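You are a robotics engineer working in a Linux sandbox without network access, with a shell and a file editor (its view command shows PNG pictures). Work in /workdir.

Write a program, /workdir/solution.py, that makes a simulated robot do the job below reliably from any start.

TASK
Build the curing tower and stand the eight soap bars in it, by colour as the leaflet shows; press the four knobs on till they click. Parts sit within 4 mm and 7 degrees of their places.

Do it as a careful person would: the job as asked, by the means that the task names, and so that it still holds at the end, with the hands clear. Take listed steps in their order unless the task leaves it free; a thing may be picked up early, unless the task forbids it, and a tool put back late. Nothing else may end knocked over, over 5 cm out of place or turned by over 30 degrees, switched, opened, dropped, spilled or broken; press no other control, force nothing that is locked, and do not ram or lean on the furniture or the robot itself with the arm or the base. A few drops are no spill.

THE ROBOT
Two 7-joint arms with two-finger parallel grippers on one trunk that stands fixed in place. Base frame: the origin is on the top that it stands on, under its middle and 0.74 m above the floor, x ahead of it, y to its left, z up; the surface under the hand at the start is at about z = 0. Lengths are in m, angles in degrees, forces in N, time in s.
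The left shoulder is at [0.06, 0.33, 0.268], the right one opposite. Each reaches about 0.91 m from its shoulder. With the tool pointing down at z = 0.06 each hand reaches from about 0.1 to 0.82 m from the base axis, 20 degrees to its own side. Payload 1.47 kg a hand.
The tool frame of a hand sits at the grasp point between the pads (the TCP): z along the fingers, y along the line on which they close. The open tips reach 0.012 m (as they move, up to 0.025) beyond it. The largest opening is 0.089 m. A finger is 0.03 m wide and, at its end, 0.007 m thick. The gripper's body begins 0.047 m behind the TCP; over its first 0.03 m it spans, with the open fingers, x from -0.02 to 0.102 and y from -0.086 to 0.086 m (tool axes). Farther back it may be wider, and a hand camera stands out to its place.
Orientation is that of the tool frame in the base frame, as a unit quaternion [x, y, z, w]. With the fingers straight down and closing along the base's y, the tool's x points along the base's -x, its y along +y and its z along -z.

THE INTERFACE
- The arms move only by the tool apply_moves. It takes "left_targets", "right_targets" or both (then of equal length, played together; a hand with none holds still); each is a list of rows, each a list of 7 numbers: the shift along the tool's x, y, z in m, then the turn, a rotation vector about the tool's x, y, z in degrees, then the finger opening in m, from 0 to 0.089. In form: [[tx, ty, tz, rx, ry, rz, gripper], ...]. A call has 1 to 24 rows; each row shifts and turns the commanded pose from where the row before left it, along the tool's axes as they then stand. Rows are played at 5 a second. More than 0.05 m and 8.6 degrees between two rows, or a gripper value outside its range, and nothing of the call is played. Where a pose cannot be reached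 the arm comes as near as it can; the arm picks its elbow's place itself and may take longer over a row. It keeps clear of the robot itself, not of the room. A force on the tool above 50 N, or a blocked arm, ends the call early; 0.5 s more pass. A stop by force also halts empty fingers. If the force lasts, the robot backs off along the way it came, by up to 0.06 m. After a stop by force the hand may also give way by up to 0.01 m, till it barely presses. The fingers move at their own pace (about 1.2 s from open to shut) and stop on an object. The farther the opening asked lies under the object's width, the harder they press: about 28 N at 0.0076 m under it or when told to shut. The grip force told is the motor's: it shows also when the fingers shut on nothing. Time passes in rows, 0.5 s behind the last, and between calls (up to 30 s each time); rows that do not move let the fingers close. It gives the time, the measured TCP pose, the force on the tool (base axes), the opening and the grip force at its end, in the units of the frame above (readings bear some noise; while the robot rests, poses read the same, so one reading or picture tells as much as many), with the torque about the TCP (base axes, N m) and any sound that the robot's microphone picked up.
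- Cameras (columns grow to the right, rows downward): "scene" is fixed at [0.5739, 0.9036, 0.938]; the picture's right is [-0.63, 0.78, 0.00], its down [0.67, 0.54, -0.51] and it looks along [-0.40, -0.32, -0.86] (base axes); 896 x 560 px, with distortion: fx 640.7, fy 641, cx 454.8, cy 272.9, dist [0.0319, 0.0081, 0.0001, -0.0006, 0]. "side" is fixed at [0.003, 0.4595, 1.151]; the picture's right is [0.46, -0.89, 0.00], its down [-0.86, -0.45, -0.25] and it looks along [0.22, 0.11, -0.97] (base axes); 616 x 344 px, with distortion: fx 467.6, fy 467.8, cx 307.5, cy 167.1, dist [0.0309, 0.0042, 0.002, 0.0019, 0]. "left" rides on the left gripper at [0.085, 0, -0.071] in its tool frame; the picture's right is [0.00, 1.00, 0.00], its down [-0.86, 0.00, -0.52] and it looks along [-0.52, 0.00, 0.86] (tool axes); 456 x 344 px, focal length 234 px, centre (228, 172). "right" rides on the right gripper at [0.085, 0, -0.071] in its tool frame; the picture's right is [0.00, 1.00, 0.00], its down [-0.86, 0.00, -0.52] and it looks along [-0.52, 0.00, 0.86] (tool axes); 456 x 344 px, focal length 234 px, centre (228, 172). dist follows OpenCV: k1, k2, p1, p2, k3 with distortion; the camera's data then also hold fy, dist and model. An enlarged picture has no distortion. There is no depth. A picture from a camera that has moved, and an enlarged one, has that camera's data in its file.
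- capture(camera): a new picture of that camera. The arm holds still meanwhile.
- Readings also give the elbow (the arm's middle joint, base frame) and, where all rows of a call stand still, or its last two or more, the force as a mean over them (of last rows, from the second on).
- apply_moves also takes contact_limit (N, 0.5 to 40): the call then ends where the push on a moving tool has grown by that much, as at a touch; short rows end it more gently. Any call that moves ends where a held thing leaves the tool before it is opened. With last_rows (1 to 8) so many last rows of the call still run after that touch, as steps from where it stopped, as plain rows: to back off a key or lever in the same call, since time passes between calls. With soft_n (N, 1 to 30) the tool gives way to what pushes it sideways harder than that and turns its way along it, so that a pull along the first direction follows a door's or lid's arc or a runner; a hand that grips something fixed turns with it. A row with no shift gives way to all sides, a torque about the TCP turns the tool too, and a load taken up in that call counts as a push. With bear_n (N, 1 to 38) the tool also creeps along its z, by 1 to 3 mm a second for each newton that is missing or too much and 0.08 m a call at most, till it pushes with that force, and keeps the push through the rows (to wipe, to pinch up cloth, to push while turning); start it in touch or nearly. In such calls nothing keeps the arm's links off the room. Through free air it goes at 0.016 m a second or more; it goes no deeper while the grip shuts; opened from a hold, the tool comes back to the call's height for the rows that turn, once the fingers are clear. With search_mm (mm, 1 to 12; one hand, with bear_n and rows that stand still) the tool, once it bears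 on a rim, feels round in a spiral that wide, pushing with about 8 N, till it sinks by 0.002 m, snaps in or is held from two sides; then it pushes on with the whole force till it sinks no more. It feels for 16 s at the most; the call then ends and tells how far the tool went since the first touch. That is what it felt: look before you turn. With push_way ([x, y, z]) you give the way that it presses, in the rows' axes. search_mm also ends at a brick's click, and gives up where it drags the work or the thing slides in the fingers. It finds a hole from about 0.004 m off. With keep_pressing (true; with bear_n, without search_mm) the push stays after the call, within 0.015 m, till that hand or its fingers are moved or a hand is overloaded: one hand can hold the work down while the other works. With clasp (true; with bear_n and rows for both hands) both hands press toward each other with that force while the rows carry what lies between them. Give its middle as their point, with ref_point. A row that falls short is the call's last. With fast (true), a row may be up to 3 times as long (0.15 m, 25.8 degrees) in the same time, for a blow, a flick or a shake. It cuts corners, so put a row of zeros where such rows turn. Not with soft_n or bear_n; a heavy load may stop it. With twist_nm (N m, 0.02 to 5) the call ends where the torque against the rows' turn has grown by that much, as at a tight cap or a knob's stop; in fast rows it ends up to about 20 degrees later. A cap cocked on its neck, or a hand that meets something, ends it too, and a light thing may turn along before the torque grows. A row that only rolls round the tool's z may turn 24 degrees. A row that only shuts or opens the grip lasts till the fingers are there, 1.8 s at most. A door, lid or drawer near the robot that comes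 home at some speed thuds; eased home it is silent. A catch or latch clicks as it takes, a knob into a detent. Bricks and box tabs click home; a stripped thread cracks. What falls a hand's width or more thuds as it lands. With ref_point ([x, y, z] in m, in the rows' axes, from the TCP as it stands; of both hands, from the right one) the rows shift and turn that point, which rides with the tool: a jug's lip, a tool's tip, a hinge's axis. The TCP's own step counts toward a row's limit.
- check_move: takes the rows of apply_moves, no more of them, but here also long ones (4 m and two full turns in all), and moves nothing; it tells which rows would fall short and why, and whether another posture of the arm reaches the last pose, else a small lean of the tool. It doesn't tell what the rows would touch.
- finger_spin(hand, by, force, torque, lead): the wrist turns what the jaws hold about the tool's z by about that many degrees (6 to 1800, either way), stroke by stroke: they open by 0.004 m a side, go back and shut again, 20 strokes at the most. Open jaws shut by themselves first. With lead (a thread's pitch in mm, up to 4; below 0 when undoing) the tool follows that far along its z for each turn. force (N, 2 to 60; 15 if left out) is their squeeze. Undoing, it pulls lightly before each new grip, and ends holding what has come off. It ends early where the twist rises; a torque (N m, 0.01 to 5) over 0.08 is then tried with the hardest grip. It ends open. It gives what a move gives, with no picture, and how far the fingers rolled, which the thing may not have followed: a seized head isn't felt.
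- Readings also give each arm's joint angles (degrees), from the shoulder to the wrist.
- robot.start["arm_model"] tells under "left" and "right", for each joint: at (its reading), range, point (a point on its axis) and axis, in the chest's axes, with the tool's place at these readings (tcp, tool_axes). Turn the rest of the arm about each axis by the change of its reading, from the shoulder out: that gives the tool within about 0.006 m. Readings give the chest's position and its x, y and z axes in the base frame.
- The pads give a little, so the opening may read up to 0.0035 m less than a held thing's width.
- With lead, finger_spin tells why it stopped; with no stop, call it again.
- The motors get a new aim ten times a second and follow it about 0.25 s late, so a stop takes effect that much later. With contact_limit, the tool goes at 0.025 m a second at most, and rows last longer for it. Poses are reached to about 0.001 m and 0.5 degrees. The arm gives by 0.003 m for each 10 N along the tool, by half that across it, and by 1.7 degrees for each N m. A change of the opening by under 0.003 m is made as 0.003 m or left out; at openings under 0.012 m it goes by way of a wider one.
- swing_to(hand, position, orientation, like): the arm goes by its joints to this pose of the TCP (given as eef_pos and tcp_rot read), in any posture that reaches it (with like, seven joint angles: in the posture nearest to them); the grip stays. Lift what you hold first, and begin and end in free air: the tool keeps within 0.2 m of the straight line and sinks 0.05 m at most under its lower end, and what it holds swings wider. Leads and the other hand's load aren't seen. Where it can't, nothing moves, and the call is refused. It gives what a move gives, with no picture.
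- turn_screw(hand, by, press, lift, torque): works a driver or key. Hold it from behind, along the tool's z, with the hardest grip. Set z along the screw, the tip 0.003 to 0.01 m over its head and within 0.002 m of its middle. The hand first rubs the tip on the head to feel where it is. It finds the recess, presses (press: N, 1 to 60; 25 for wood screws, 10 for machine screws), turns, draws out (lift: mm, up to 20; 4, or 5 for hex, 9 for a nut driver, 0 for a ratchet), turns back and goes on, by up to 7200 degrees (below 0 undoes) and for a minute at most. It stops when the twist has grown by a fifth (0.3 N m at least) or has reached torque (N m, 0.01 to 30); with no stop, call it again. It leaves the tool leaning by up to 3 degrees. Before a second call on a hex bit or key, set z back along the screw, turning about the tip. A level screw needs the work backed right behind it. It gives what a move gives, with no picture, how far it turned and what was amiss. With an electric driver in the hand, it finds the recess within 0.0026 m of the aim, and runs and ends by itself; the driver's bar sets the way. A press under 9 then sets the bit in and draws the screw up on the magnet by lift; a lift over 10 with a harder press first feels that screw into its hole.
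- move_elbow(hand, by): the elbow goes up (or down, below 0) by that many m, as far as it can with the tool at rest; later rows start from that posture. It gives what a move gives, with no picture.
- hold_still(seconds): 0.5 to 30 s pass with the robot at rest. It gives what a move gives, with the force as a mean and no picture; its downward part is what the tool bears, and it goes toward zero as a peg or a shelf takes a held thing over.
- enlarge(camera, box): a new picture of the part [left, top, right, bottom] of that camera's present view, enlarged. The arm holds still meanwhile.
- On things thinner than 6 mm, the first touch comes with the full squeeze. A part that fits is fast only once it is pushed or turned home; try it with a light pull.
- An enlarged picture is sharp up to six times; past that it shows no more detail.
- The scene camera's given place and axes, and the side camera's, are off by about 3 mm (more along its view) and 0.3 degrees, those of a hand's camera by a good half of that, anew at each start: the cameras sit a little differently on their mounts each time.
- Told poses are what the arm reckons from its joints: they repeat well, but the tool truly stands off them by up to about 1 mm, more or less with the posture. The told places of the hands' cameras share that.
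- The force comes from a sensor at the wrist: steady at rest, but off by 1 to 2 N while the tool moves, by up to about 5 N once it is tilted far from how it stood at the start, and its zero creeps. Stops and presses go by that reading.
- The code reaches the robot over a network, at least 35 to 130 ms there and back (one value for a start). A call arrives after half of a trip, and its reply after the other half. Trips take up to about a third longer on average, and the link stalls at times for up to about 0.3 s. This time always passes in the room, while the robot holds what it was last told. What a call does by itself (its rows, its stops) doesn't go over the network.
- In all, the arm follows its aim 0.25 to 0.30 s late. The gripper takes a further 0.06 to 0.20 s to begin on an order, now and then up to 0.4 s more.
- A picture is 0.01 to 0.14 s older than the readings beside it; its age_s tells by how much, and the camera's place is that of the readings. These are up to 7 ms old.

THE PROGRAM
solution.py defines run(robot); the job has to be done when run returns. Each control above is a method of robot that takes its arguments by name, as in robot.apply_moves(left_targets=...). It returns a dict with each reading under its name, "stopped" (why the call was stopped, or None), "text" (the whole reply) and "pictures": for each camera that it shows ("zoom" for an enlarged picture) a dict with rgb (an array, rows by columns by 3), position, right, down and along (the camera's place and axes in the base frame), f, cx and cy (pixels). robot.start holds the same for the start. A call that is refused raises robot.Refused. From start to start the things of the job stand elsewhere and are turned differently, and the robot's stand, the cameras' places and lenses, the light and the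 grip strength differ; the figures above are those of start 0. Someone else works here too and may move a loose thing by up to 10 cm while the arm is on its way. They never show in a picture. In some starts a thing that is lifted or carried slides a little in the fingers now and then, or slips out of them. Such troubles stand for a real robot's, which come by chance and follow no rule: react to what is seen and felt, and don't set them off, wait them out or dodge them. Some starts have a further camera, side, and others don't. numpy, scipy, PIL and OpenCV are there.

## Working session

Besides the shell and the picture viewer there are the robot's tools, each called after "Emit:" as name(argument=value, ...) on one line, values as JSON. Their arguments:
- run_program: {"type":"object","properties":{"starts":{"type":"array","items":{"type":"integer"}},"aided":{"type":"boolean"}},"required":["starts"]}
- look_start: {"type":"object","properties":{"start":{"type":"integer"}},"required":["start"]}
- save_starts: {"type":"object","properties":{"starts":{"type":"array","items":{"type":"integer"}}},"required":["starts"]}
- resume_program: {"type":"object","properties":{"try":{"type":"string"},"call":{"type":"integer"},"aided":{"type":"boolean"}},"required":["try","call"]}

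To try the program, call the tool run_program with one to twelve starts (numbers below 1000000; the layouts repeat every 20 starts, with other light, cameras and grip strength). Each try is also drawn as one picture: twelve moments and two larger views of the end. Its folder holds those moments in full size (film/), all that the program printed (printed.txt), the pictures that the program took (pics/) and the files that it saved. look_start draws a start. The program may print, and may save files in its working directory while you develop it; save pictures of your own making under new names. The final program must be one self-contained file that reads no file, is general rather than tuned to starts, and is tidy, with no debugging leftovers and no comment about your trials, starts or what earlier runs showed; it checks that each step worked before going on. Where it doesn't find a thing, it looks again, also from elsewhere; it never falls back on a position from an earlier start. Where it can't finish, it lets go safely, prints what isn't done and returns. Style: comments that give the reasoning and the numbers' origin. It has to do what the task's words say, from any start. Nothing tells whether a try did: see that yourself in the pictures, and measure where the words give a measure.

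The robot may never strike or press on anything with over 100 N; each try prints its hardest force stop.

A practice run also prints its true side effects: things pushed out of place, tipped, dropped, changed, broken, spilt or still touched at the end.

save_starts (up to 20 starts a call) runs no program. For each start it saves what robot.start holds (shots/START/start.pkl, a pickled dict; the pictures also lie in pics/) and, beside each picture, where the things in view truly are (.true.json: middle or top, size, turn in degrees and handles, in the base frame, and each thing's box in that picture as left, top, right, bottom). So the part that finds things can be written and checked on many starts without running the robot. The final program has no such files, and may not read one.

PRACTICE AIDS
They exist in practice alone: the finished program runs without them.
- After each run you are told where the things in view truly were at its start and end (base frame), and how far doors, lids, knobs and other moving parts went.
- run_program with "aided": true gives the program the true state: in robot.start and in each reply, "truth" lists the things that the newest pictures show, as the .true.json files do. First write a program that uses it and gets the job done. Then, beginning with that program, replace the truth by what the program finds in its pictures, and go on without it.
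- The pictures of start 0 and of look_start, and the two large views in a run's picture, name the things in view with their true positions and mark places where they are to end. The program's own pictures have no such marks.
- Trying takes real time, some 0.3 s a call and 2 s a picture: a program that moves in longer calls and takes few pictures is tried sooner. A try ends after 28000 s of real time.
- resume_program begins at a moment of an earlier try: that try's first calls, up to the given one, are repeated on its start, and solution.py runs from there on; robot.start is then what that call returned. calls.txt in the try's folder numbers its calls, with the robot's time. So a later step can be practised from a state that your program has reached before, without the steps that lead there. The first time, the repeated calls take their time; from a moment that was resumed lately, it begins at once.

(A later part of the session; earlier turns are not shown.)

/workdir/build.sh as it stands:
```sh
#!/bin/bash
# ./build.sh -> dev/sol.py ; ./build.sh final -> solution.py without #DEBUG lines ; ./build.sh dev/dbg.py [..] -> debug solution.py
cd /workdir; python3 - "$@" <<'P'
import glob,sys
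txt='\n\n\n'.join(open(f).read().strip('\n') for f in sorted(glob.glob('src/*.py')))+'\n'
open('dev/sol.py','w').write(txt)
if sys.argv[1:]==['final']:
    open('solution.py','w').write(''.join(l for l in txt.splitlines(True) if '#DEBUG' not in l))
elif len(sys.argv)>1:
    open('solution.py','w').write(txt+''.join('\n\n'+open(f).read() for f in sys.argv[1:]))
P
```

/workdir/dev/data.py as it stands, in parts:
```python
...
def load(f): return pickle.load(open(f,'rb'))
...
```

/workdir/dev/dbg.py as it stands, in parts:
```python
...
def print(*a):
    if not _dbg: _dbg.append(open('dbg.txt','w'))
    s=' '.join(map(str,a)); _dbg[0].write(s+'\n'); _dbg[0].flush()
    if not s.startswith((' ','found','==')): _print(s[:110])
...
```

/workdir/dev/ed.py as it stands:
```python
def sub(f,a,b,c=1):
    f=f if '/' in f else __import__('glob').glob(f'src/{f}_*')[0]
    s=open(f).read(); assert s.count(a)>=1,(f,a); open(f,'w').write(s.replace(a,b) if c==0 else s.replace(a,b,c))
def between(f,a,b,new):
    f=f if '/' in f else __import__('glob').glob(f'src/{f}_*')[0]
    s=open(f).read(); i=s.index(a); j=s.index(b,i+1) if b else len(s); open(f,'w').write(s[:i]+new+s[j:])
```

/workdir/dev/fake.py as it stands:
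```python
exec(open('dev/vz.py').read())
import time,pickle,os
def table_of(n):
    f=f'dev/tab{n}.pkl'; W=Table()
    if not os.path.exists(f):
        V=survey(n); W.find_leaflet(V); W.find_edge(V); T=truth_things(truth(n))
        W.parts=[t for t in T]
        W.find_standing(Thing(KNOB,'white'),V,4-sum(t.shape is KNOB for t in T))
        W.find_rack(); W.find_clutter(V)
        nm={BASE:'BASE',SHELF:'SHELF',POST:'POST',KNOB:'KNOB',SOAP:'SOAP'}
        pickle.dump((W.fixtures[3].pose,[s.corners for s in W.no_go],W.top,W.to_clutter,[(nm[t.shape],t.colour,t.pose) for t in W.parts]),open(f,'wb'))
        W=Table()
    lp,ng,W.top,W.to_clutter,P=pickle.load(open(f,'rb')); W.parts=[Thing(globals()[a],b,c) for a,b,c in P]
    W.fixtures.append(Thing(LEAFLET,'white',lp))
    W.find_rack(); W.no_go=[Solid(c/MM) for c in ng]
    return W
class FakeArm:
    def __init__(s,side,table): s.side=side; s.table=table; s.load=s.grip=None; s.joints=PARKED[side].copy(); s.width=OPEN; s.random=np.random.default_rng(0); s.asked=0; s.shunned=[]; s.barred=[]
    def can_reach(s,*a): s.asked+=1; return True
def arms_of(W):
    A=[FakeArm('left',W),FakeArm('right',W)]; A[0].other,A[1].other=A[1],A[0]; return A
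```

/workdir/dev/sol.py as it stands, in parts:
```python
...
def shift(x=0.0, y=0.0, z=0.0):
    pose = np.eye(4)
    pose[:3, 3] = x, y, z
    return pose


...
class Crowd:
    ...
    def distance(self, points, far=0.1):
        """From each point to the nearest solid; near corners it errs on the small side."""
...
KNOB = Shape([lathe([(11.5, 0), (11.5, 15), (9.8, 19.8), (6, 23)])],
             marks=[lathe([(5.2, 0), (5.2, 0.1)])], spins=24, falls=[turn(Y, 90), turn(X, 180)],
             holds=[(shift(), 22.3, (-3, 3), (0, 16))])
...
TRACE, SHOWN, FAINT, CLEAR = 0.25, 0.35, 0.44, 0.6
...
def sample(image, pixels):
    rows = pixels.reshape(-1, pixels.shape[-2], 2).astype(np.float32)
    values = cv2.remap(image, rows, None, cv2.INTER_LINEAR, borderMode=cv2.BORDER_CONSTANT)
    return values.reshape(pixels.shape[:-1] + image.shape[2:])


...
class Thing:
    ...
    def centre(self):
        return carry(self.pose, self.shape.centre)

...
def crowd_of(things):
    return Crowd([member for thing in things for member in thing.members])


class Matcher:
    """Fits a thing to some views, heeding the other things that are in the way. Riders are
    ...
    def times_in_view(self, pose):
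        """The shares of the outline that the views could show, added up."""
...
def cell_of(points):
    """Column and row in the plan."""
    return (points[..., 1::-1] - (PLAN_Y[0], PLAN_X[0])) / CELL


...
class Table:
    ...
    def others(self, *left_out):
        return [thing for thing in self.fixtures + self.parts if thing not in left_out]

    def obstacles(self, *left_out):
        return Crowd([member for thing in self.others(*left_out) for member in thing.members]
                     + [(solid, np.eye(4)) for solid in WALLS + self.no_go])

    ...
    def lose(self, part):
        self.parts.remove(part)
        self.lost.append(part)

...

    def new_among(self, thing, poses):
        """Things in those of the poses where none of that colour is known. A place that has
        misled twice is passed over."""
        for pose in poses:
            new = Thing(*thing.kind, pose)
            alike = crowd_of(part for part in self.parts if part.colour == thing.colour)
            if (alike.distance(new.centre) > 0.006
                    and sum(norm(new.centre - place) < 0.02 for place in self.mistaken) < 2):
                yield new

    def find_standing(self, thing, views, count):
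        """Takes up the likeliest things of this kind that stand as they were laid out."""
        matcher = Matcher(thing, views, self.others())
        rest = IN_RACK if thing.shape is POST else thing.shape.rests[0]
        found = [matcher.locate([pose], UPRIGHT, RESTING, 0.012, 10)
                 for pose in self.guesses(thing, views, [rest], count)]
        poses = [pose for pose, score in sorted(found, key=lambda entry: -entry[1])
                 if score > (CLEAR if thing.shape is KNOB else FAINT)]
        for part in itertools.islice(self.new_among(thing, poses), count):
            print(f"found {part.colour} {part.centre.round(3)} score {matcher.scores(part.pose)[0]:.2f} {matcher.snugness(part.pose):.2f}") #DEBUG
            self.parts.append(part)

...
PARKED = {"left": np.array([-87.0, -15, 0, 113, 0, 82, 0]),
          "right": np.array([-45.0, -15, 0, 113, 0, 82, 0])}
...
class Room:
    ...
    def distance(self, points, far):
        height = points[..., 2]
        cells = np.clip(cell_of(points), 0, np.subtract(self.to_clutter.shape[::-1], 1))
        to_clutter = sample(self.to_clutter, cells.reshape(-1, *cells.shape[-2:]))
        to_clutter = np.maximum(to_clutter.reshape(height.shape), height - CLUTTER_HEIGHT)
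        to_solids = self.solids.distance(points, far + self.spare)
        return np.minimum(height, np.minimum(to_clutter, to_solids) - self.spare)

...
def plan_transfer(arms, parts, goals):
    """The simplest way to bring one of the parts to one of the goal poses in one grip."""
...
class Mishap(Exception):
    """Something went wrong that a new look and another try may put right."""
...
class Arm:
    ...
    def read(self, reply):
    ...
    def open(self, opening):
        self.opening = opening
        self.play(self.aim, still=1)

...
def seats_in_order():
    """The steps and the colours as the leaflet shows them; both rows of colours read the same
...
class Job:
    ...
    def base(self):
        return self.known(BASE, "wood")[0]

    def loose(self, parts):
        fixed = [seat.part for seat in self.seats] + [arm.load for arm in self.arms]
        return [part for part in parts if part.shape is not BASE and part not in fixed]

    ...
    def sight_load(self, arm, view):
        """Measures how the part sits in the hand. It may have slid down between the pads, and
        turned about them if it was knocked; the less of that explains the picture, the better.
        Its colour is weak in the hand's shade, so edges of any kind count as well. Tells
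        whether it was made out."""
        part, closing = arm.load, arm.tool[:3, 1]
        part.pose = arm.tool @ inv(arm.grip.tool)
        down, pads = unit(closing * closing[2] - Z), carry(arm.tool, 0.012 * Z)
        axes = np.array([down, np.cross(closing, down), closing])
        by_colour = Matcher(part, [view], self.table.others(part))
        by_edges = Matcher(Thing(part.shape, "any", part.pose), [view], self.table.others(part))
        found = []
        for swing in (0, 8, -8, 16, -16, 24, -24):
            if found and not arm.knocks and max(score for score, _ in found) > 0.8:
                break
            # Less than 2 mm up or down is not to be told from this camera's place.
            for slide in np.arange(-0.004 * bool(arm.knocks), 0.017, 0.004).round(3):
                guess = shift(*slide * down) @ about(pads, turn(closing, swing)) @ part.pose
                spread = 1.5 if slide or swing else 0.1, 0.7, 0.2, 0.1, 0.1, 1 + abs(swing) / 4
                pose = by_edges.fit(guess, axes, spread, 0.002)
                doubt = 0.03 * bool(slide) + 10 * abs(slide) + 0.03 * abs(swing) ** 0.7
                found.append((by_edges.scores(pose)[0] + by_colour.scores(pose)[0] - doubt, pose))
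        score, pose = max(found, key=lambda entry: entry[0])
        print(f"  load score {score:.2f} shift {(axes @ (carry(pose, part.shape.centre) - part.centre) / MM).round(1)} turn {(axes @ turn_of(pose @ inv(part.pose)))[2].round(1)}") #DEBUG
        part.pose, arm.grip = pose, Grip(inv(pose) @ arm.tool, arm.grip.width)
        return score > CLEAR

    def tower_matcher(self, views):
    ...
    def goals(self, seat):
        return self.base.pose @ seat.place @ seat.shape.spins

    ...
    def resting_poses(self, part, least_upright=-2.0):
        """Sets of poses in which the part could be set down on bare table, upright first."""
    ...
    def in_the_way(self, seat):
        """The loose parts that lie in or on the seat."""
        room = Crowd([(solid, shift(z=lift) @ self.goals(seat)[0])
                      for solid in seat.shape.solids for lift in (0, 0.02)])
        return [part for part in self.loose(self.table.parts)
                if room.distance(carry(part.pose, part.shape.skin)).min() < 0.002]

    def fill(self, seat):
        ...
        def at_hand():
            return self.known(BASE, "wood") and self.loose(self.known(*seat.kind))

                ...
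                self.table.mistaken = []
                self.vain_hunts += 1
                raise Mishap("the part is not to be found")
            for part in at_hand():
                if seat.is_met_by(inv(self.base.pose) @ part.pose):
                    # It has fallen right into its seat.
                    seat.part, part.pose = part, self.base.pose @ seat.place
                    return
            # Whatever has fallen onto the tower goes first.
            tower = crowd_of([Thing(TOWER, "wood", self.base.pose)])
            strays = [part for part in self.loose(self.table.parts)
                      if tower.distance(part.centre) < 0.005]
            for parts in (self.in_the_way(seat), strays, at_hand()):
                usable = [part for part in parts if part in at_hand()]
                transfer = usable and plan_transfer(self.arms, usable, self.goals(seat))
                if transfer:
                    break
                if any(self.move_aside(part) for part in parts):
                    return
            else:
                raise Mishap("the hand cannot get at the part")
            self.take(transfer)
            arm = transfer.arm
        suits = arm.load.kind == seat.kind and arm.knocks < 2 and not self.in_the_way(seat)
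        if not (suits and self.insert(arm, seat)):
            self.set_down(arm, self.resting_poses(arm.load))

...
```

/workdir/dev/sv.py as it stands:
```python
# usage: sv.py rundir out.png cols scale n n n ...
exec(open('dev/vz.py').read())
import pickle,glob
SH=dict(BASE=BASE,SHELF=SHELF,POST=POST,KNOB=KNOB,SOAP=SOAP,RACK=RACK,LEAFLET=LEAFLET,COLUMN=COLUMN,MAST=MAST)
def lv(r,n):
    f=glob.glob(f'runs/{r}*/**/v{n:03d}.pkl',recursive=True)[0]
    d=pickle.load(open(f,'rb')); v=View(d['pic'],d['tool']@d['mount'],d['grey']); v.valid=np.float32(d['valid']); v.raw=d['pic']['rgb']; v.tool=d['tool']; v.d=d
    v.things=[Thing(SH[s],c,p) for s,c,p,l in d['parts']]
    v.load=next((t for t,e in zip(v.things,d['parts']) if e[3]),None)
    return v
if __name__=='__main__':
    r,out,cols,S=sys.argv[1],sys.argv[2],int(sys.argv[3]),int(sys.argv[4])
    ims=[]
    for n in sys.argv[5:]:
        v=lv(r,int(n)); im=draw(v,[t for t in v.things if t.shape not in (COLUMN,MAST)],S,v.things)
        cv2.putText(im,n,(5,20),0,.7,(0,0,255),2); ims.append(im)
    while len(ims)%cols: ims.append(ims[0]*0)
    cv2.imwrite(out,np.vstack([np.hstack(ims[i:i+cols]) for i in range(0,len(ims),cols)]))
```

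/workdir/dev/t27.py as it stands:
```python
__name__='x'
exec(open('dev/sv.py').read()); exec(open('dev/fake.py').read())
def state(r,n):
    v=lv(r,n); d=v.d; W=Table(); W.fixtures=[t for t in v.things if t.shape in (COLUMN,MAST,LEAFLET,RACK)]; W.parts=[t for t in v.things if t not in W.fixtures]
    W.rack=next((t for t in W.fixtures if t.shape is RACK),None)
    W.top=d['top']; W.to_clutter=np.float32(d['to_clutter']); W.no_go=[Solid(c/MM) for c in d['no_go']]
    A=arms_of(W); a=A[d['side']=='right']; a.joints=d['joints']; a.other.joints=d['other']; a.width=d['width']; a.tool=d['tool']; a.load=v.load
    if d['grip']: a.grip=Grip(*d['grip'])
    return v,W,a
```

View /tmp/a.png

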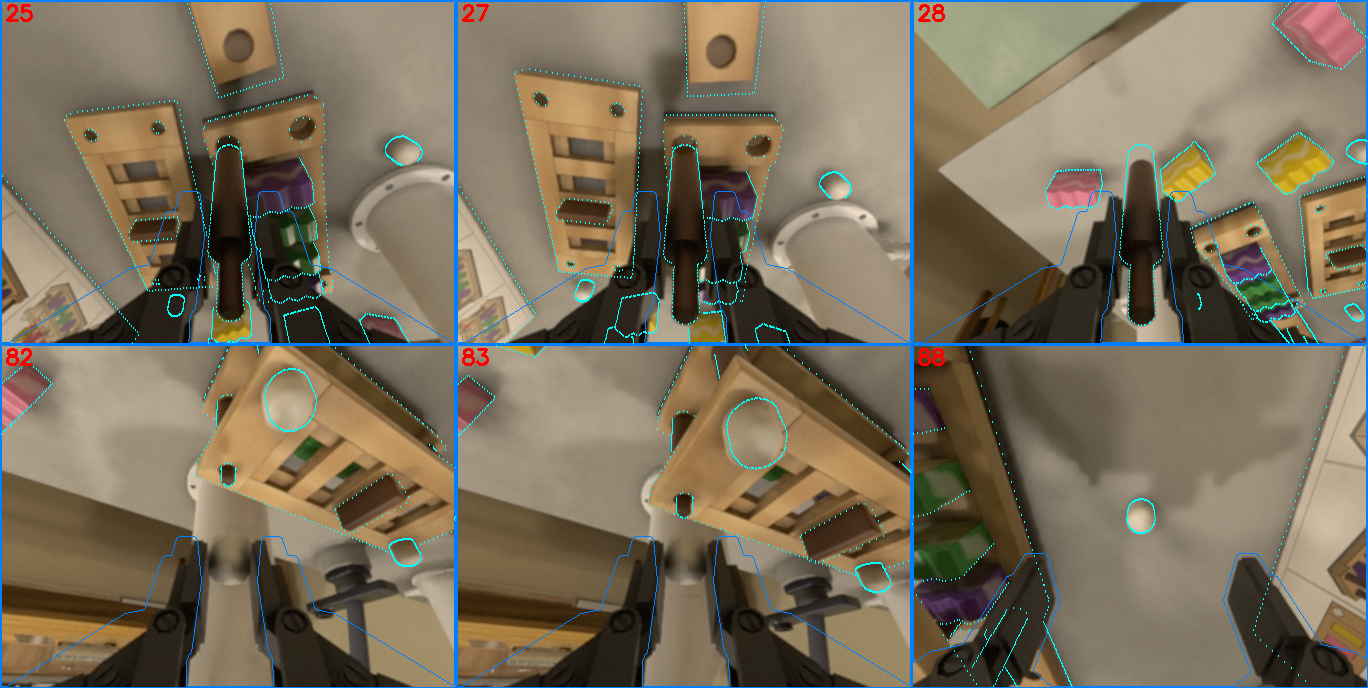

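```bash
cd /workdir; export OMP_NUM_THREADS=1; cat > /tmp/e5.py <<'E'
exec(open('dev/ed.py').read())
between('e','    def new_among','    def find_standing','''    def new_among(self, thing, poses):
        """Things in those of the poses where none of that colour is known, nor the leaflet or
        a column stands. A place that has misled twice is passed over."""
        for pose in poses:
            new = Thing(*thing.kind, pose)
            taken = crowd_of(other for other in self.others(self.rack)
                             if other.colour == thing.colour or other in self.fixtures)
            if (taken.distance(new.centre) > 0.007
                    and sum(norm(new.centre - place) < 0.02 for place in self.mistaken) < 2):
                yield new

''')
sub('i','''        return score > CLEAR
''','''        # Before a column, a knob's colour can tell nothing, and only the edges count.
        telling = by_colour.times_in_view(pose) / max(by_edges.times_in_view(pose), 0.1)
        return score > CLEAR * (1 + telling) / 2
''')
sub('i','''            # Whatever has fallen onto the tower goes first.
''','''            # Whatever has fallen onto the tower goes first, and what hems the part in goes last.
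''')
sub('i','''            for parts in (self.in_the_way(seat), strays, at_hand()):
''','''            hemming = [part for part in self.loose(self.table.parts) if part not in at_hand()
                       and crowd_of(at_hand()).distance(part.centre) < part.shape.radius + 0.03]
            for parts in (self.in_the_way(seat), strays, at_hand(), hemming):
''')
sub('i','''            else:
                raise Mishap("the hand cannot get at the part")
''','''            else:
                # It may lie otherwise than it seemed from afar, or be no part at all.
                for part in at_hand():
                    self.table.lose(part)
                raise Mishap("the hand cannot get at the part")
''')
E
python3 /tmp/e5.py; ./build.sh; cat > /tmp/t.py <<'E'
exec(open('dev/t27.py').read())
r='036_start114'
v,W,a=state(r,7)
views=[lv(r,n) for n in range(1,7)]
W.parts=[p for p in W.parts if p.shape is not KNOB]
W.find_standing(Thing(KNOB,'white'),views,4)
class J(Job):
    def __init__(s,W): s.table=W
for r,n in (('036_start117',82),('036_start117',83),('034_start92',64),('034_start97',53),('033_start86',53),('036_start117',25)):
    v,W,a=state(r,n); a.knocks=0
    print(r,n,J(W).sight_load(a,v),round(Matcher(a.load,[v],W.others(a.load)).times_in_view(a.load.pose),2))
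E
python3 /tmp/t.py; for d in runs/02[3-8]_* runs/03[346]_*; do awk -v d=$(basename $d) '/take (left|right) at/{t=$0} /not where it was seen|shut to/{w=1; match(t,/\[[^]]*\]/); from=substr(t,RSTART,RLENGTH); k=$1} /cand/{if(w&&!c)c=$0} /NOT CONF/{c=""} /^  CONFIRMED/{if(w){match(c,/\[[^]]*\]/); print d,k,from,"->",substr(c,RSTART,RLENGTH); w=0;c=""}}' $d/dbg.txt 2>/dev/null; done | sed 's/  */ /g'
```

```text
found white [0.13 0.2  0.01] score 0.89 0.11
found white [0.3  0.28 0.01] score 0.80 -0.03
found white [0.07 0.43 0.01] score 0.72 0.11
found white [0.45 0.32 0.01] score 0.71 0.00
  load score 0.50 shift [ 2.7 -0.1 -0. ] turn 0.1
036_start117 82 True 0.0
  load score 0.56 shift [-0. -0. -0.] turn 0.1
036_start117 83 True 0.0
  load score 0.63 shift [ 0.  -0.1  0. ] turn -0.0
034_start92 64 True 0.0
  load score 0.69 shift [0. 0. 0.] turn -0.0
034_start97 53 True 0.0
  load score 0.66 shift [-0.  -0.3  0. ] turn 0.0
033_start86 53 True 0.0
  load score 1.43 shift [0.  0.1 0.1] turn 0.0
036_start117 25 True 1.0
034_start94 knob: [0.445 0.316 0.012] -> [0.367 0.264 0.012]
036_start110 shelf: [0.363 0.282 0.008] -> [0.335 0.24 0.008]
036_start111 green [0.381 0.622 0.024] -> [0.291 0.658 0.024]
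036_start117 knob: [0.08 0.241 0.012] -> [0.027 0.221 0.012]
036_start119 knob: [0.073 0.127 0.012] -> [0.034 0.197 0.011]
```

```bash
cd /workdir; export OMP_NUM_THREADS=1; cat > dev/t33.py <<'E'
# reachability of moved knobs with the tower standing
exec(open('dev/t27.py').read())
import re,time
for s in map(int,sys.argv[1:]):
    r=f"{'033' if s<90 else '034'}_start{s}"; txt=open(f'runs/{r}/dbg.txt').read()
    n=int(re.search(r'\[v(\d+)',txt[txt.index('== knob'):]).group(1))
    v,W,a=state(r,n); arms=[a,a.other] if a.side=='left' else [a.other,a]
    for x in arms: x.load=None; x.joints=PARKED[x.side]
    j=Job.__new__(Job); j.table=W; j.arms=arms; j.seats=seats_in_order()
    rng=np.random.default_rng(s); out=[]; tried=0
    seats=[q for q in j.seats if q.shape is KNOB]
    for k in [p for p in W.parts if p.shape is KNOB]:
        p0=k.pose.copy(); done=0
        for _ in range(60):
            an=rng.uniform(0,2*np.pi); d=rng.uniform(.05,.1); k.pose=shift(d*np.cos(an),d*np.sin(an))@p0; c=k.centre
            room=min(W.obstacles(k).distance(c),sample(W.to_clutter*W.top,cell_of(c[None]))[0])-.0115
            if room<.025 or c[0]<-.055: continue
            tried+=1; done+=1
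            ok=plan_transfer(arms,[k],j.goals(seats[rng.integers(4)])) or any(plan_transfer(arms,[k],P) for P in j.resting_poses(k,.5))
            if not ok: out.append(f'{c[:2].round(3).tolist()} room {room*1000:.0f}')
            if done==4: break
        k.pose=p0
    print(s,'base',j.base.centre[:2].round(2),f'{len(out)}/{tried}',out,flush=True)
E
(timeout 560 python3 dev/t33.py 80 81 82 83 84 85 86 87 88 89 > /tmp/o1.txt 2>&1 &) ; timeout 560 python3 dev/t33.py 90 91 92 93 94 95 96 97 98 99 > /tmp/o2.txt 2>&1; sleep 10; cat /tmp/o1.txt /tmp/o2.txt
```

```text
80 base [0.21 0.5 ] 0/16 []
81 base [0.21 0.29] 0/16 []
82 base [0.2  0.41] 0/16 []
83 base [0.22 0.39] 0/16 []
84 base [0.24 0.39] 0/16 []
85 base [0.21 0.2 ] 0/16 []
86 base [0.21 0.3 ] 0/16 []
87 base [0.2  0.39] 0/16 []
88 base [0.21 0.39] 0/16 []
89 base [0.23 0.41] 0/16 []
90 base [0.22 0.3 ] 0/16 []
91 base [0.2  0.41] 0/16 []
92 base [0.21 0.3 ] 0/16 []
93 base [0.21 0.3 ] 0/16 []
94 base [0.21 0.5 ] 0/16 []
95 base [0.21 0.2 ] 0/16 []
96 base [0.21 0.4 ] 0/16 []
97 base [0.2 0.3] 0/16 []
98 base [0.12 0.58] 1/16 ['[0.052, 0.44] room 33']
99 base [0.21 0.4 ] 0/16 []
```

```bash
cd /workdir; ./build.sh dev/dbg.py; python3 -c "import solution"
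```

```text
(no output)
```

Emit:
run_program(starts=[114,120,121,122,123,124,125,126,127,128,129], aided=false)

```text
start 114: the program ran to its end; ended at 814 s after 495 calls; force stops 0; side effects: none; picture: runs/037_start114/film.png
truly, at the start (base frame, m): tower base middle [0.215, 0.5, 0.017], turned -90.0 degrees; slatted shelf middle [0.356, 0.508, 0.019], turned -84.0 degrees; tower post middle [0.246, 0.321, 0.066], turned -90.0 degrees; tower post middle [0.246, 0.269, 0.066], turned -90.0 degrees; tower post middle [0.246, 0.217, 0.066], turned -90.0 degrees; tower post middle [0.246, 0.165, 0.066], turned -90.0 degrees; purple soap bar middle [0.063, 0.57, 0.024], turned 87.0 degrees; green soap bar middle [0.404, 0.689, 0.024], turned 91.0 degrees; green soap bar middle [0.13, 0.794, 0.024], turned -6.0 degrees; purple soap bar middle [0.358, 0.785, 0.024], turned -79.0 degrees; yellow soap bar middle [0.108, 0.685, 0.024], turned -58.0 degrees; pink soap bar middle [0.281, 0.751, 0.024], turned -122.0 degrees; pink soap bar middle [0.066, 0.757, 0.024], turned -72.0 degrees; yellow soap bar middle [0.202, 0.696, 0.024], turned -80.0 degrees; post knob middle [0.307, 0.282, 0.012], turned -15.0 degrees; post knob middle [0.446, 0.317, 0.012], turned -169.0 degrees
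truly, at the end (base frame, m): tower base middle [0.215, 0.5, 0.017], turned -90.0 degrees; slatted shelf middle [0.214, 0.5, 0.123], turned -90.0 degrees; tower post middle [0.183, 0.392, 0.072], turned -85.0 degrees; tower post middle [0.245, 0.392, 0.072], turned -50.0 degrees; tower post middle [0.246, 0.608, 0.072], turned 75.0 degrees; tower post middle [0.184, 0.608, 0.072], turned 6.0 degrees; purple soap bar middle [0.215, 0.435, 0.041], turned 90.0 degrees; green soap bar middle [0.214, 0.476, 0.041], turned 89.0 degrees; green soap bar middle [0.215, 0.525, 0.041], turned -90.0 degrees; purple soap bar middle [0.215, 0.566, 0.041], turned -91.0 degrees; yellow soap bar middle [0.215, 0.434, 0.137], turned -91.0 degrees; pink soap bar middle [0.214, 0.477, 0.137], turned -91.0 degrees; pink soap bar middle [0.215, 0.525, 0.137], turned -90.0 degrees; yellow soap bar middle [0.215, 0.566, 0.137], turned -90.0 degrees; post knob middle [0.245, 0.391, 0.132], turned 15.0 degrees; post knob middle [0.246, 0.608, 0.132], turned -80.0 degrees
The tower is complete.
time 814 looks 70 cpu 156

start 120: the program ran to its end; ended at 1313 s after 732 calls; force stops 0; side effects: none; picture: runs/037_start120/film.png
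truly, at the start (base frame, m): tower base middle [0.215, 0.5, 0.017], turned -90.0 degrees; slatted shelf middle [0.358, 0.511, 0.019], turned -97.0 degrees; tower post middle [0.24, 0.306, 0.066], turned -90.0 degrees; tower post middle [0.24, 0.254, 0.066], turned -90.0 degrees; tower post middle [0.24, 0.202, 0.066], turned -90.0 degrees; tower post middle [0.24, 0.15, 0.066], turned -90.0 degrees; purple soap bar middle [0.098, 0.617, 0.024], turned -63.0 degrees; green soap bar middle [0.368, 0.701, 0.024], turned -133.0 degrees; green soap bar middle [0.071, 0.744, 0.024], turned 135.0 degrees; purple soap bar middle [0.389, 0.781, 0.024], turned 155.0 degrees; yellow soap bar middle [0.179, 0.754, 0.024], turned -112.0 degrees; pink soap bar middle [0.268, 0.841, 0.024], turned -87.0 degrees; pink soap bar middle [0.158, 0.687, 0.024], turned -115.0 degrees; yellow soap bar middle [0.251, 0.658, 0.024], turned -89.0 degrees; post knob middle [0.09, 0.446, 0.012], turned 23.0 degrees; post knob middle [0.339, 0.319, 0.012], turned -11.0 degrees
truly, at the end (base frame, m): tower base middle [0.215, 0.5, 0.017], turned -90.0 degrees; slatted shelf middle [0.214, 0.501, 0.123], turned -90.0 degrees; tower post middle [0.184, 0.392, 0.072], turned -62.0 degrees; tower post middle [0.246, 0.392, 0.072], turned -43.0 degrees; tower post middle [0.245, 0.608, 0.072], turned 76.0 degrees; tower post middle [0.183, 0.608, 0.072], turned 17.0 degrees; purple soap bar middle [0.214, 0.566, 0.041], turned 90.0 degrees; green soap bar middle [0.214, 0.476, 0.041], turned -90.0 degrees; green soap bar middle [0.214, 0.524, 0.041], turned 90.0 degrees; purple soap bar middle [0.215, 0.434, 0.041], turned -90.0 degrees; yellow soap bar middle [0.215, 0.434, 0.137], turned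 -90.0 degrees; pink soap bar middle [0.215, 0.476, 0.137], turned -90.0 degrees; pink soap bar middle [0.215, 0.524, 0.137], turned -89.0 degrees; yellow soap bar middle [0.214, 0.567, 0.137], turned -90.0 degrees; post knob middle [0.245, 0.608, 0.132], turned -4.0 degrees; post knob middle [0.183, 0.608, 0.132], turned 123.0 degrees
purple bar: the part slipped out of the fingers
knob: the part slipped out of the fingers
pink bar: the part slipped out of the fingers
yellow bar: the part slipped out of the fingers
The tower is complete.
time 1313 looks 115 cpu 350

start 121: the program ran to its end; ended at 789 s after 497 calls; force stops 0; side effects: none; picture: runs/037_start121/film.png
truly, at the start (base frame, m): tower base middle [0.213, 0.293, 0.017], turned -92.0 degrees; slatted shelf middle [0.375, 0.29, 0.019], turned 106.0 degrees; tower post middle [0.21, 0.114, 0.066], turned -82.0 degrees; tower post middle [0.217, 0.062, 0.066], turned -82.0 degrees; tower post middle [0.224, 0.011, 0.066], turned -82.0 degrees; tower post middle [0.231, -0.041, 0.066], turned -82.0 degrees; purple soap bar middle [0.003, 0.429, 0.024], turned 44.0 degrees; green soap bar middle [0.364, 0.49, 0.024], turned -72.0 degrees; green soap bar middle [0.061, 0.516, 0.024], turned 137.0 degrees; purple soap bar middle [0.321, 0.558, 0.024], turned -56.0 degrees; yellow soap bar middle [0.198, 0.49, 0.024], turned -83.0 degrees; pink soap bar middle [0.372, 0.638, 0.024], turned 66.0 degrees; pink soap bar middle [0.17, 0.549, 0.024], turned -73.0 degrees; yellow soap bar middle [0.279, 0.461, 0.024], turned -94.0 degrees; post knob middle [0.417, 0.117, 0.012], turned 23.0 degrees; post knob middle [0.295, -0.048, 0.012], turned 150.0 degrees
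truly, at the end (base frame, m): tower base middle [0.213, 0.293, 0.017], turned -92.0 degrees; slatted shelf middle [0.212, 0.293, 0.123], turned 88.0 degrees; tower post middle [0.239, 0.184, 0.072], turned -69.0 degrees; tower post middle [0.177, 0.186, 0.072], turned -33.0 degrees; tower post middle [0.248, 0.4, 0.072], turned 5.0 degrees; tower post middle [0.186, 0.402, 0.072], turned -30.0 degrees; purple soap bar middle [0.215, 0.359, 0.041], turned -93.0 degrees; green soap bar middle [0.211, 0.27, 0.041], turned 88.0 degrees; green soap bar middle [0.213, 0.318, 0.041], turned 87.0 degrees; purple soap bar middle [0.211, 0.228, 0.041], turned 88.0 degrees; yellow soap bar middle [0.21, 0.226, 0.137], turned -92.0 degrees; pink soap bar middle [0.214, 0.317, 0.137], turned 88.0 degrees; pink soap bar middle [0.212, 0.269, 0.137], turned -93.0 degrees; yellow soap bar middle [0.215, 0.359, 0.137], turned -92.0 degrees; post knob middle [0.177, 0.186, 0.132], turned 66.0 degrees; post knob middle [0.186, 0.402, 0.132], turned -5.0 degrees
The tower is complete.
time 789 looks 71 cpu 155

start 122: the program ran to its end; ended at 806 s after 494 calls; force stops 0; side effects: none; picture: runs/037_start122/film.png
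truly, at the start (base frame, m): tower base middle [0.203, 0.412, 0.017], turned -93.0 degrees; slatted shelf middle [0.368, 0.382, 0.019], turned -98.0 degrees; tower post middle [0.25, 0.213, 0.066], turned -83.0 degrees; tower post middle [0.257, 0.162, 0.066], turned -83.0 degrees; tower post middle [0.263, 0.11, 0.066], turned -83.0 degrees; tower post middle [0.269, 0.058, 0.066], turned -83.0 degrees; purple soap bar middle [0.081, 0.511, 0.024], turned 31.0 degrees; green soap bar middle [0.377, 0.618, 0.024], turned -109.0 degrees; green soap bar middle [0.213, 0.693, 0.024], turned -173.0 degrees; purple soap bar middle [0.298, 0.623, 0.024], turned -95.0 degrees; yellow soap bar middle [0.085, 0.612, 0.024], turned -79.0 degrees; pink soap bar middle [0.371, 0.712, 0.024], turned -65.0 degrees; pink soap bar middle [0.14, 0.692, 0.024], turned 98.0 degrees; yellow soap bar middle [0.201, 0.601, 0.024], turned 55.0 degrees; post knob middle [0.159, 0.114, 0.012], turned 142.0 degrees; post knob middle [0.075, 0.185, 0.012], turned -177.0 degrees
truly, at the end (base frame, m): tower base middle [0.203, 0.412, 0.017], turned -93.0 degrees; slatted shelf middle [0.204, 0.412, 0.123], turned -93.0 degrees; tower post middle [0.229, 0.302, 0.072], turned -86.0 degrees; tower post middle [0.167, 0.305, 0.072], turned 4.0 degrees; tower post middle [0.239, 0.519, 0.072], turned 5.0 degrees; tower post middle [0.177, 0.521, 0.072], turned 21.0 degrees; purple soap bar middle [0.2, 0.346, 0.041], turned -93.0 degrees; green soap bar middle [0.203, 0.388, 0.041], turned 87.0 degrees; green soap bar middle [0.205, 0.436, 0.041], turned 87.0 degrees; purple soap bar middle [0.206, 0.478, 0.041], turned -93.0 degrees; yellow soap bar middle [0.201, 0.346, 0.137], turned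 -93.0 degrees; pink soap bar middle [0.205, 0.435, 0.137], turned -93.0 degrees; pink soap bar middle [0.202, 0.387, 0.137], turned 87.0 degrees; yellow soap bar middle [0.207, 0.477, 0.137], turned -93.0 degrees; post knob middle [0.167, 0.305, 0.132], turned -176.0 degrees; post knob middle [0.177, 0.521, 0.132], turned -60.0 degrees
The tower is complete.
time 806 looks 70 cpu 180

start 123: the program ran to its end; ended at 812 s after 511 calls; force stops 0; side effects: none; picture: runs/037_start123/film.png
truly, at the start (base frame, m): tower base middle [0.224, 0.396, 0.017], turned 84.0 degrees; slatted shelf middle [0.385, 0.509, 0.019], turned 89.0 degrees; tower post middle [0.201, 0.209, 0.066], turned -96.0 degrees; tower post middle [0.195, 0.157, 0.066], turned -96.0 degrees; tower post middle [0.19, 0.105, 0.066], turned -96.0 degrees; tower post middle [0.184, 0.054, 0.066], turned -96.0 degrees; purple soap bar middle [0.02, 0.497, 0.024], turned -121.0 degrees; green soap bar middle [0.2, 0.681, 0.024], turned -101.0 degrees; green soap bar middle [0.179, 0.748, 0.024], turned 3.0 degrees; purple soap bar middle [0.319, 0.668, 0.024], turned -88.0 degrees; yellow soap bar middle [0.102, 0.565, 0.024], turned -99.0 degrees; pink soap bar middle [0.29, 0.73, 0.024], turned -55.0 degrees; pink soap bar middle [0.131, 0.667, 0.024], turned -1.0 degrees; yellow soap bar middle [0.258, 0.58, 0.024], turned -121.0 degrees; post knob middle [0.259, 0.223, 0.012], turned 54.0 degrees; post knob middle [0.321, 0.297, 0.012], turned 2.0 degrees
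truly, at the end (base frame, m): tower base middle [0.223, 0.396, 0.017], turned 84.0 degrees; slatted shelf middle [0.223, 0.396, 0.123], turned 84.0 degrees; tower post middle [0.181, 0.292, 0.072], turned -68.0 degrees; tower post middle [0.243, 0.285, 0.072], turned -37.0 degrees; tower post middle [0.266, 0.5, 0.072], turned 8.0 degrees; tower post middle [0.204, 0.507, 0.072], turned 30.0 degrees; purple soap bar middle [0.217, 0.331, 0.041], turned 84.0 degrees; green soap bar middle [0.221, 0.372, 0.041], turned 84.0 degrees; green soap bar middle [0.225, 0.42, 0.041], turned 84.0 degrees; purple soap bar middle [0.231, 0.461, 0.041], turned -96.0 degrees; yellow soap bar middle [0.216, 0.33, 0.137], turned 84.0 degrees; pink soap bar middle [0.227, 0.419, 0.137], turned -96.0 degrees; pink soap bar middle [0.221, 0.372, 0.137], turned -96.0 degrees; yellow soap bar middle [0.23, 0.461, 0.137], turned 84.0 degrees; post knob middle [0.204, 0.507, 0.132], turned 128.0 degrees; post knob middle [0.181, 0.292, 0.132], turned 2.0 degrees
The tower is complete.
time 812 looks 72 cpu 159

start 124: the program ran to its end; ended at 893 s after 500 calls; force stops 0; side effects: none; picture: runs/037_start124/film.png
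truly, at the start (base frame, m): tower base middle [0.243, 0.391, 0.017], turned -93.0 degrees; slatted shelf middle [0.403, 0.537, 0.019], turned 94.0 degrees; tower post middle [0.288, 0.189, 0.066], turned -118.0 degrees; tower post middle [0.264, 0.144, 0.066], turned -118.0 degrees; tower post middle [0.239, 0.098, 0.066], turned -118.0 degrees; tower post middle [0.215, 0.052, 0.066], turned -118.0 degrees; purple soap bar middle [0.13, 0.526, 0.024], turned -150.0 degrees; green soap bar middle [0.208, 0.577, 0.024], turned -94.0 degrees; green soap bar middle [0.047, 0.724, 0.024], turned -112.0 degrees; purple soap bar middle [0.297, 0.638, 0.024], turned -79.0 degrees; yellow soap bar middle [0.087, 0.612, 0.024], turned -109.0 degrees; pink soap bar middle [0.258, 0.704, 0.024], turned -78.0 degrees; pink soap bar middle [0.178, 0.652, 0.024], turned 67.0 degrees; yellow soap bar middle [0.302, 0.555, 0.024], turned -89.0 degrees; post knob middle [0.106, 0.421, 0.012], turned -73.0 degrees; post knob middle [0.102, 0.207, 0.012], turned 177.0 degrees
truly, at the end (base frame, m): tower base middle [0.243, 0.392, 0.017], turned -93.0 degrees; slatted shelf middle [0.243, 0.392, 0.123], turned 87.0 degrees; tower post middle [0.269, 0.282, 0.072], turned -86.0 degrees; tower post middle [0.207, 0.285, 0.072], turned -57.0 degrees; tower post middle [0.279, 0.498, 0.072], turned -30.0 degrees; tower post middle [0.217, 0.501, 0.072], turned -14.0 degrees; purple soap bar middle [0.24, 0.326, 0.041], turned 87.0 degrees; green soap bar middle [0.242, 0.368, 0.041], turned -93.0 degrees; green soap bar middle [0.243, 0.416, 0.041], turned -93.0 degrees; purple soap bar middle [0.245, 0.458, 0.041], turned -92.0 degrees; yellow soap bar middle [0.239, 0.326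, 0.137], turned 87.0 degrees; pink soap bar middle [0.244, 0.415, 0.137], turned -93.0 degrees; pink soap bar middle [0.241, 0.368, 0.137], turned 87.0 degrees; yellow soap bar middle [0.246, 0.458, 0.137], turned -93.0 degrees; post knob middle [0.217, 0.501, 0.132], turned -107.0 degrees; post knob middle [0.279, 0.498, 0.132], turned -96.0 degrees
The tower is complete.
time 892 looks 72 cpu 211

start 125: the program ran to its end; ended at 782 s after 496 calls; force stops 0; side effects: none; picture: runs/037_start125/film.png
truly, at the start (base frame, m): tower base middle [0.215, 0.2, 0.017], turned -90.0 degrees; slatted shelf middle [0.381, 0.207, 0.019], turned -96.0 degrees; tower post middle [0.26, 0.007, 0.066], turned -94.0 degrees; tower post middle [0.256, -0.044, 0.066], turned -94.0 degrees; tower post middle [0.252, -0.096, 0.066], turned -94.0 degrees; tower post middle [0.248, -0.148, 0.066], turned -94.0 degrees; purple soap bar middle [0.201, 0.375, 0.024], turned -94.0 degrees; green soap bar middle [0.413, 0.441, 0.024], turned -88.0 degrees; green soap bar middle [0.165, 0.547, 0.024], turned -98.0 degrees; purple soap bar middle [0.268, 0.447, 0.024], turned 111.0 degrees; yellow soap bar middle [0.155, 0.426, 0.024], turned -101.0 degrees; pink soap bar middle [0.357, 0.539, 0.024], turned -34.0 degrees; pink soap bar middle [0.188, 0.489, 0.024], turned -78.0 degrees; yellow soap bar middle [0.315, 0.383, 0.024], turned -95.0 degrees; post knob middle [0.05, -0.161, 0.012], turned 11.0 degrees; post knob middle [0.338, 0.031, 0.012], turned -24.0 degrees
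truly, at the end (base frame, m): tower base middle [0.215, 0.2, 0.017], turned -90.0 degrees; slatted shelf middle [0.215, 0.2, 0.123], turned -90.0 degrees; tower post middle [0.246, 0.092, 0.072], turned -78.0 degrees; tower post middle [0.184, 0.092, 0.072], turned -95.0 degrees; tower post middle [0.246, 0.308, 0.072], turned -60.0 degrees; tower post middle [0.184, 0.308, 0.072], turned -47.0 degrees; purple soap bar middle [0.215, 0.266, 0.041], turned -90.0 degrees; green soap bar middle [0.214, 0.176, 0.041], turned -90.0 degrees; green soap bar middle [0.216, 0.224, 0.041], turned -90.0 degrees; purple soap bar middle [0.214, 0.134, 0.041], turned 90.0 degrees; yellow soap bar middle [0.215, 0.265, 0.137], turned -90.0 degrees; pink soap bar middle [0.216, 0.176, 0.137], turned -90.0 degrees; pink soap bar middle [0.216, 0.224, 0.137], turned -90.0 degrees; yellow soap bar middle [0.215, 0.134, 0.137], turned -90.0 degrees; post knob middle [0.246, 0.308, 0.132], turned 0.0 degrees; post knob middle [0.246, 0.092, 0.132], turned -23.0 degrees
The tower is complete.
time 782 looks 71 cpu 183

start 126: the program ran to its end; ended at 881 s after 522 calls; force stops 0; side effects: none; picture: runs/037_start126/film.png
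truly, at the start (base frame, m): tower base middle [0.207, 0.298, 0.017], turned -91.0 degrees; slatted shelf middle [0.343, 0.3, 0.019], turned -90.0 degrees; tower post middle [0.21, 0.103, 0.066], turned -72.0 degrees; tower post middle [0.226, 0.054, 0.066], turned -72.0 degrees; tower post middle [0.242, 0.005, 0.066], turned -72.0 degrees; tower post middle [0.258, -0.045, 0.066], turned -72.0 degrees; purple soap bar middle [0.076, 0.425, 0.024], turned -84.0 degrees; green soap bar middle [0.378, 0.458, 0.024], turned 90.0 degrees; green soap bar middle [0.062, 0.609, 0.024], turned -124.0 degrees; purple soap bar middle [0.365, 0.552, 0.024], turned -64.0 degrees; yellow soap bar middle [0.212, 0.525, 0.024], turned -110.0 degrees; pink soap bar middle [0.273, 0.582, 0.024], turned -78.0 degrees; pink soap bar middle [0.157, 0.59, 0.024], turned -92.0 degrees; yellow soap bar middle [0.301, 0.5, 0.024], turned -87.0 degrees; post knob middle [0.408, 0.119, 0.012], turned -46.0 degrees; post knob middle [0.042, 0.121, 0.012], turned -9.0 degrees
truly, at the end (base frame, m): tower base middle [0.207, 0.299, 0.017], turned -91.0 degrees; slatted shelf middle [0.207, 0.298, 0.123], turned -91.0 degrees; tower post middle [0.236, 0.19, 0.072], turned -44.0 degrees; tower post middle [0.174, 0.191, 0.072], turned -125.0 degrees; tower post middle [0.24, 0.406, 0.072], turned 62.0 degrees; tower post middle [0.178, 0.407, 0.072], turned 19.0 degrees; purple soap bar middle [0.208, 0.364, 0.041], turned -92.0 degrees; green soap bar middle [0.207, 0.275, 0.041], turned -91.0 degrees; green soap bar middle [0.207, 0.323, 0.041], turned 89.0 degrees; purple soap bar middle [0.206, 0.233, 0.041], turned 89.0 degrees; yellow soap bar middle [0.209, 0.364, 0.137],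 turned -91.0 degrees; pink soap bar middle [0.207, 0.275, 0.137], turned -91.0 degrees; pink soap bar middle [0.208, 0.323, 0.137], turned -91.0 degrees; yellow soap bar middle [0.206, 0.232, 0.137], turned -91.0 degrees; post knob middle [0.174, 0.191, 0.132], turned -17.0 degrees; post knob middle [0.24, 0.406, 0.132], turned 167.0 degrees
purple bar: the tower had to be looked at from on high
The tower is complete.
time 881 looks 79 cpu 190

start 127: the program ran to its end; ended at 844 s after 530 calls; force stops 0; side effects: none; picture: runs/037_start127/film.png
truly, at the start (base frame, m): tower base middle [0.196, 0.39, 0.017], turned -94.0 degrees; slatted shelf middle [0.385, 0.385, 0.019], turned -96.0 degrees; tower post middle [0.23, 0.199, 0.066], turned -91.0 degrees; tower post middle [0.229, 0.147, 0.066], turned -91.0 degrees; tower post middle [0.228, 0.095, 0.066], turned -91.0 degrees; tower post middle [0.228, 0.043, 0.066], turned -91.0 degrees; purple soap bar middle [0.115, 0.582, 0.024], turned -62.0 degrees; green soap bar middle [0.332, 0.626, 0.024], turned 101.0 degrees; green soap bar middle [0.15, 0.679, 0.024], turned -111.0 degrees; purple soap bar middle [0.306, 0.706, 0.024], turned -85.0 degrees; yellow soap bar middle [0.207, 0.608, 0.024], turned -58.0 degrees; pink soap bar middle [0.425, 0.722, 0.024], turned 157.0 degrees; pink soap bar middle [0.237, 0.702, 0.024], turned -30.0 degrees; yellow soap bar middle [0.33, 0.564, 0.024], turned -103.0 degrees; post knob middle [-0.026, 0.162, 0.012], turned -147.0 degrees; post knob middle [0.369, 0.169, 0.012], turned -169.0 degrees
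truly, at the end (base frame, m): tower base middle [0.196, 0.39, 0.017], turned -94.0 degrees; slatted shelf middle [0.196, 0.391, 0.123], turned -94.0 degrees; tower post middle [0.219, 0.281, 0.072], turned -80.0 degrees; tower post middle [0.157, 0.285, 0.072], turned -134.0 degrees; tower post middle [0.236, 0.496, 0.072], turned 10.0 degrees; tower post middle [0.173, 0.501, 0.072], turned 25.0 degrees; purple soap bar middle [0.191, 0.325, 0.041], turned -95.0 degrees; green soap bar middle [0.194, 0.366, 0.041], turned 86.0 degrees; green soap bar middle [0.199, 0.415, 0.041], turned 85.0 degrees; purple soap bar middle [0.201, 0.456, 0.041], turned 86.0 degrees; yellow soap bar middle [0.202, 0.457, 0.137], turned -94.0 degrees; pink soap bar middle [0.198, 0.415, 0.137], turned -94.0 degrees; pink soap bar middle [0.194, 0.367, 0.137], turned -94.0 degrees; yellow soap bar middle [0.191, 0.324, 0.137], turned -94.0 degrees; post knob middle [0.173, 0.501, 0.132], turned 29.0 degrees; post knob middle [0.219, 0.28, 0.132], turned 131.0 degrees
knob: the fingers shut to 0 mm
The tower is complete.
time 844 looks 76 cpu 167

start 128: the program ran to its end; ended at 820 s after 496 calls; force stops 0; side effects: none; picture: runs/037_start128/film.png
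truly, at the start (base frame, m): tower base middle [0.21, 0.392, 0.017], turned -81.0 degrees; slatted shelf middle [0.347, 0.4, 0.019], turned -89.0 degrees; tower post middle [0.246, 0.205, 0.066], turned -96.0 degrees; tower post middle [0.241, 0.154, 0.066], turned -96.0 degrees; tower post middle [0.236, 0.102, 0.066], turned -96.0 degrees; tower post middle [0.231, 0.05, 0.066], turned -96.0 degrees; purple soap bar middle [0.161, 0.57, 0.024], turned -102.0 degrees; green soap bar middle [0.315, 0.578, 0.024], turned -44.0 degrees; green soap bar middle [0.117, 0.655, 0.024], turned -22.0 degrees; purple soap bar middle [0.356, 0.669, 0.024], turned -51.0 degrees; yellow soap bar middle [0.073, 0.578, 0.024], turned -77.0 degrees; pink soap bar middle [0.355, 0.737, 0.024], turned 105.0 degrees; pink soap bar middle [0.238, 0.566, 0.024], turned 104.0 degrees; yellow soap bar middle [0.371, 0.59, 0.024], turned 5.0 degrees; post knob middle [0.064, 0.516, 0.012], turned 71.0 degrees; post knob middle [0.306, 0.157, 0.012], turned -100.0 degrees
truly, at the end (base frame, m): tower base middle [0.209, 0.392, 0.017], turned -81.0 degrees; slatted shelf middle [0.209, 0.392, 0.123], turned -81.0 degrees; tower post middle [0.257, 0.29, 0.072], turned -56.0 degrees; tower post middle [0.196, 0.281, 0.072], turned -56.0 degrees; tower post middle [0.223, 0.504, 0.072], turned 5.0 degrees; tower post middle [0.161, 0.494, 0.072], turned 4.0 degrees; purple soap bar middle [0.22, 0.328, 0.041], turned -81.0 degrees; green soap bar middle [0.213, 0.369, 0.041], turned -81.0 degrees; green soap bar middle [0.205, 0.416, 0.041], turned -81.0 degrees; purple soap bar middle [0.199, 0.457, 0.041], turned 99.0 degrees; yellow soap bar middle [0.22, 0.327, 0.137], turned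 -81.0 degrees; pink soap bar middle [0.213, 0.368, 0.137], turned 99.0 degrees; pink soap bar middle [0.205, 0.416, 0.137], turned 99.0 degrees; yellow soap bar middle [0.199, 0.457, 0.137], turned 99.0 degrees; post knob middle [0.223, 0.504, 0.132], turned 35.0 degrees; post knob middle [0.257, 0.29, 0.132], turned -63.0 degrees
The tower is complete.
time 820 looks 70 cpu 170

start 129: the program ran to its end; ended at 839 s after 501 calls; force stops 0; side effects: none; picture: runs/037_start129/film.png
truly, at the start (base frame, m): tower base middle [0.232, 0.412, 0.017], turned -90.0 degrees; slatted shelf middle [0.397, 0.393, 0.019], turned 91.0 degrees; tower post middle [0.213, 0.215, 0.066], turned -89.0 degrees; tower post middle [0.214, 0.163, 0.066], turned -89.0 degrees; tower post middle [0.216, 0.111, 0.066], turned -89.0 degrees; tower post middle [0.217, 0.059, 0.066], turned -89.0 degrees; purple soap bar middle [0.092, 0.583, 0.024], turned -60.0 degrees; green soap bar middle [0.384, 0.598, 0.024], turned 94.0 degrees; green soap bar middle [0.101, 0.686, 0.024], turned 72.0 degrees; purple soap bar middle [0.33, 0.665, 0.024], turned 144.0 degrees; yellow soap bar middle [0.251, 0.601, 0.024], turned -97.0 degrees; pink soap bar middle [0.413, 0.654, 0.024], turned 61.0 degrees; pink soap bar middle [0.21, 0.665, 0.024], turned -79.0 degrees; yellow soap bar middle [0.32, 0.555, 0.024], turned 179.0 degrees; post knob middle [0.084, 0.165, 0.012], turned -70.0 degrees; post knob middle [0.136, 0.431, 0.012], turned 56.0 degrees
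truly, at the end (base frame, m): tower base middle [0.232, 0.412, 0.017], turned -90.0 degrees; slatted shelf middle [0.232, 0.412, 0.123], turned 90.0 degrees; tower post middle [0.264, 0.304, 0.072], turned -53.0 degrees; tower post middle [0.202, 0.304, 0.072], turned -44.0 degrees; tower post middle [0.262, 0.52, 0.072], turned 11.0 degrees; tower post middle [0.2, 0.52, 0.072], turned 12.0 degrees; purple soap bar middle [0.232, 0.347, 0.041], turned -89.0 degrees; green soap bar middle [0.233, 0.388, 0.041], turned 91.0 degrees; green soap bar middle [0.231, 0.436, 0.041], turned 90.0 degrees; purple soap bar middle [0.232, 0.478, 0.041], turned 90.0 degrees; yellow soap bar middle [0.233, 0.347, 0.137], turned -90.0 degrees; pink soap bar middle [0.232, 0.437, 0.137], turned 90.0 degrees; pink soap bar middle [0.233, 0.388, 0.137], turned -89.0 degrees; yellow soap bar middle [0.232, 0.478, 0.137], turned 90.0 degrees; post knob middle [0.262, 0.52, 0.132], turned 35.0 degrees; post knob middle [0.2, 0.52, 0.132], turned 57.0 degrees
The tower is complete.
time 839 looks 71 cpu 184
```

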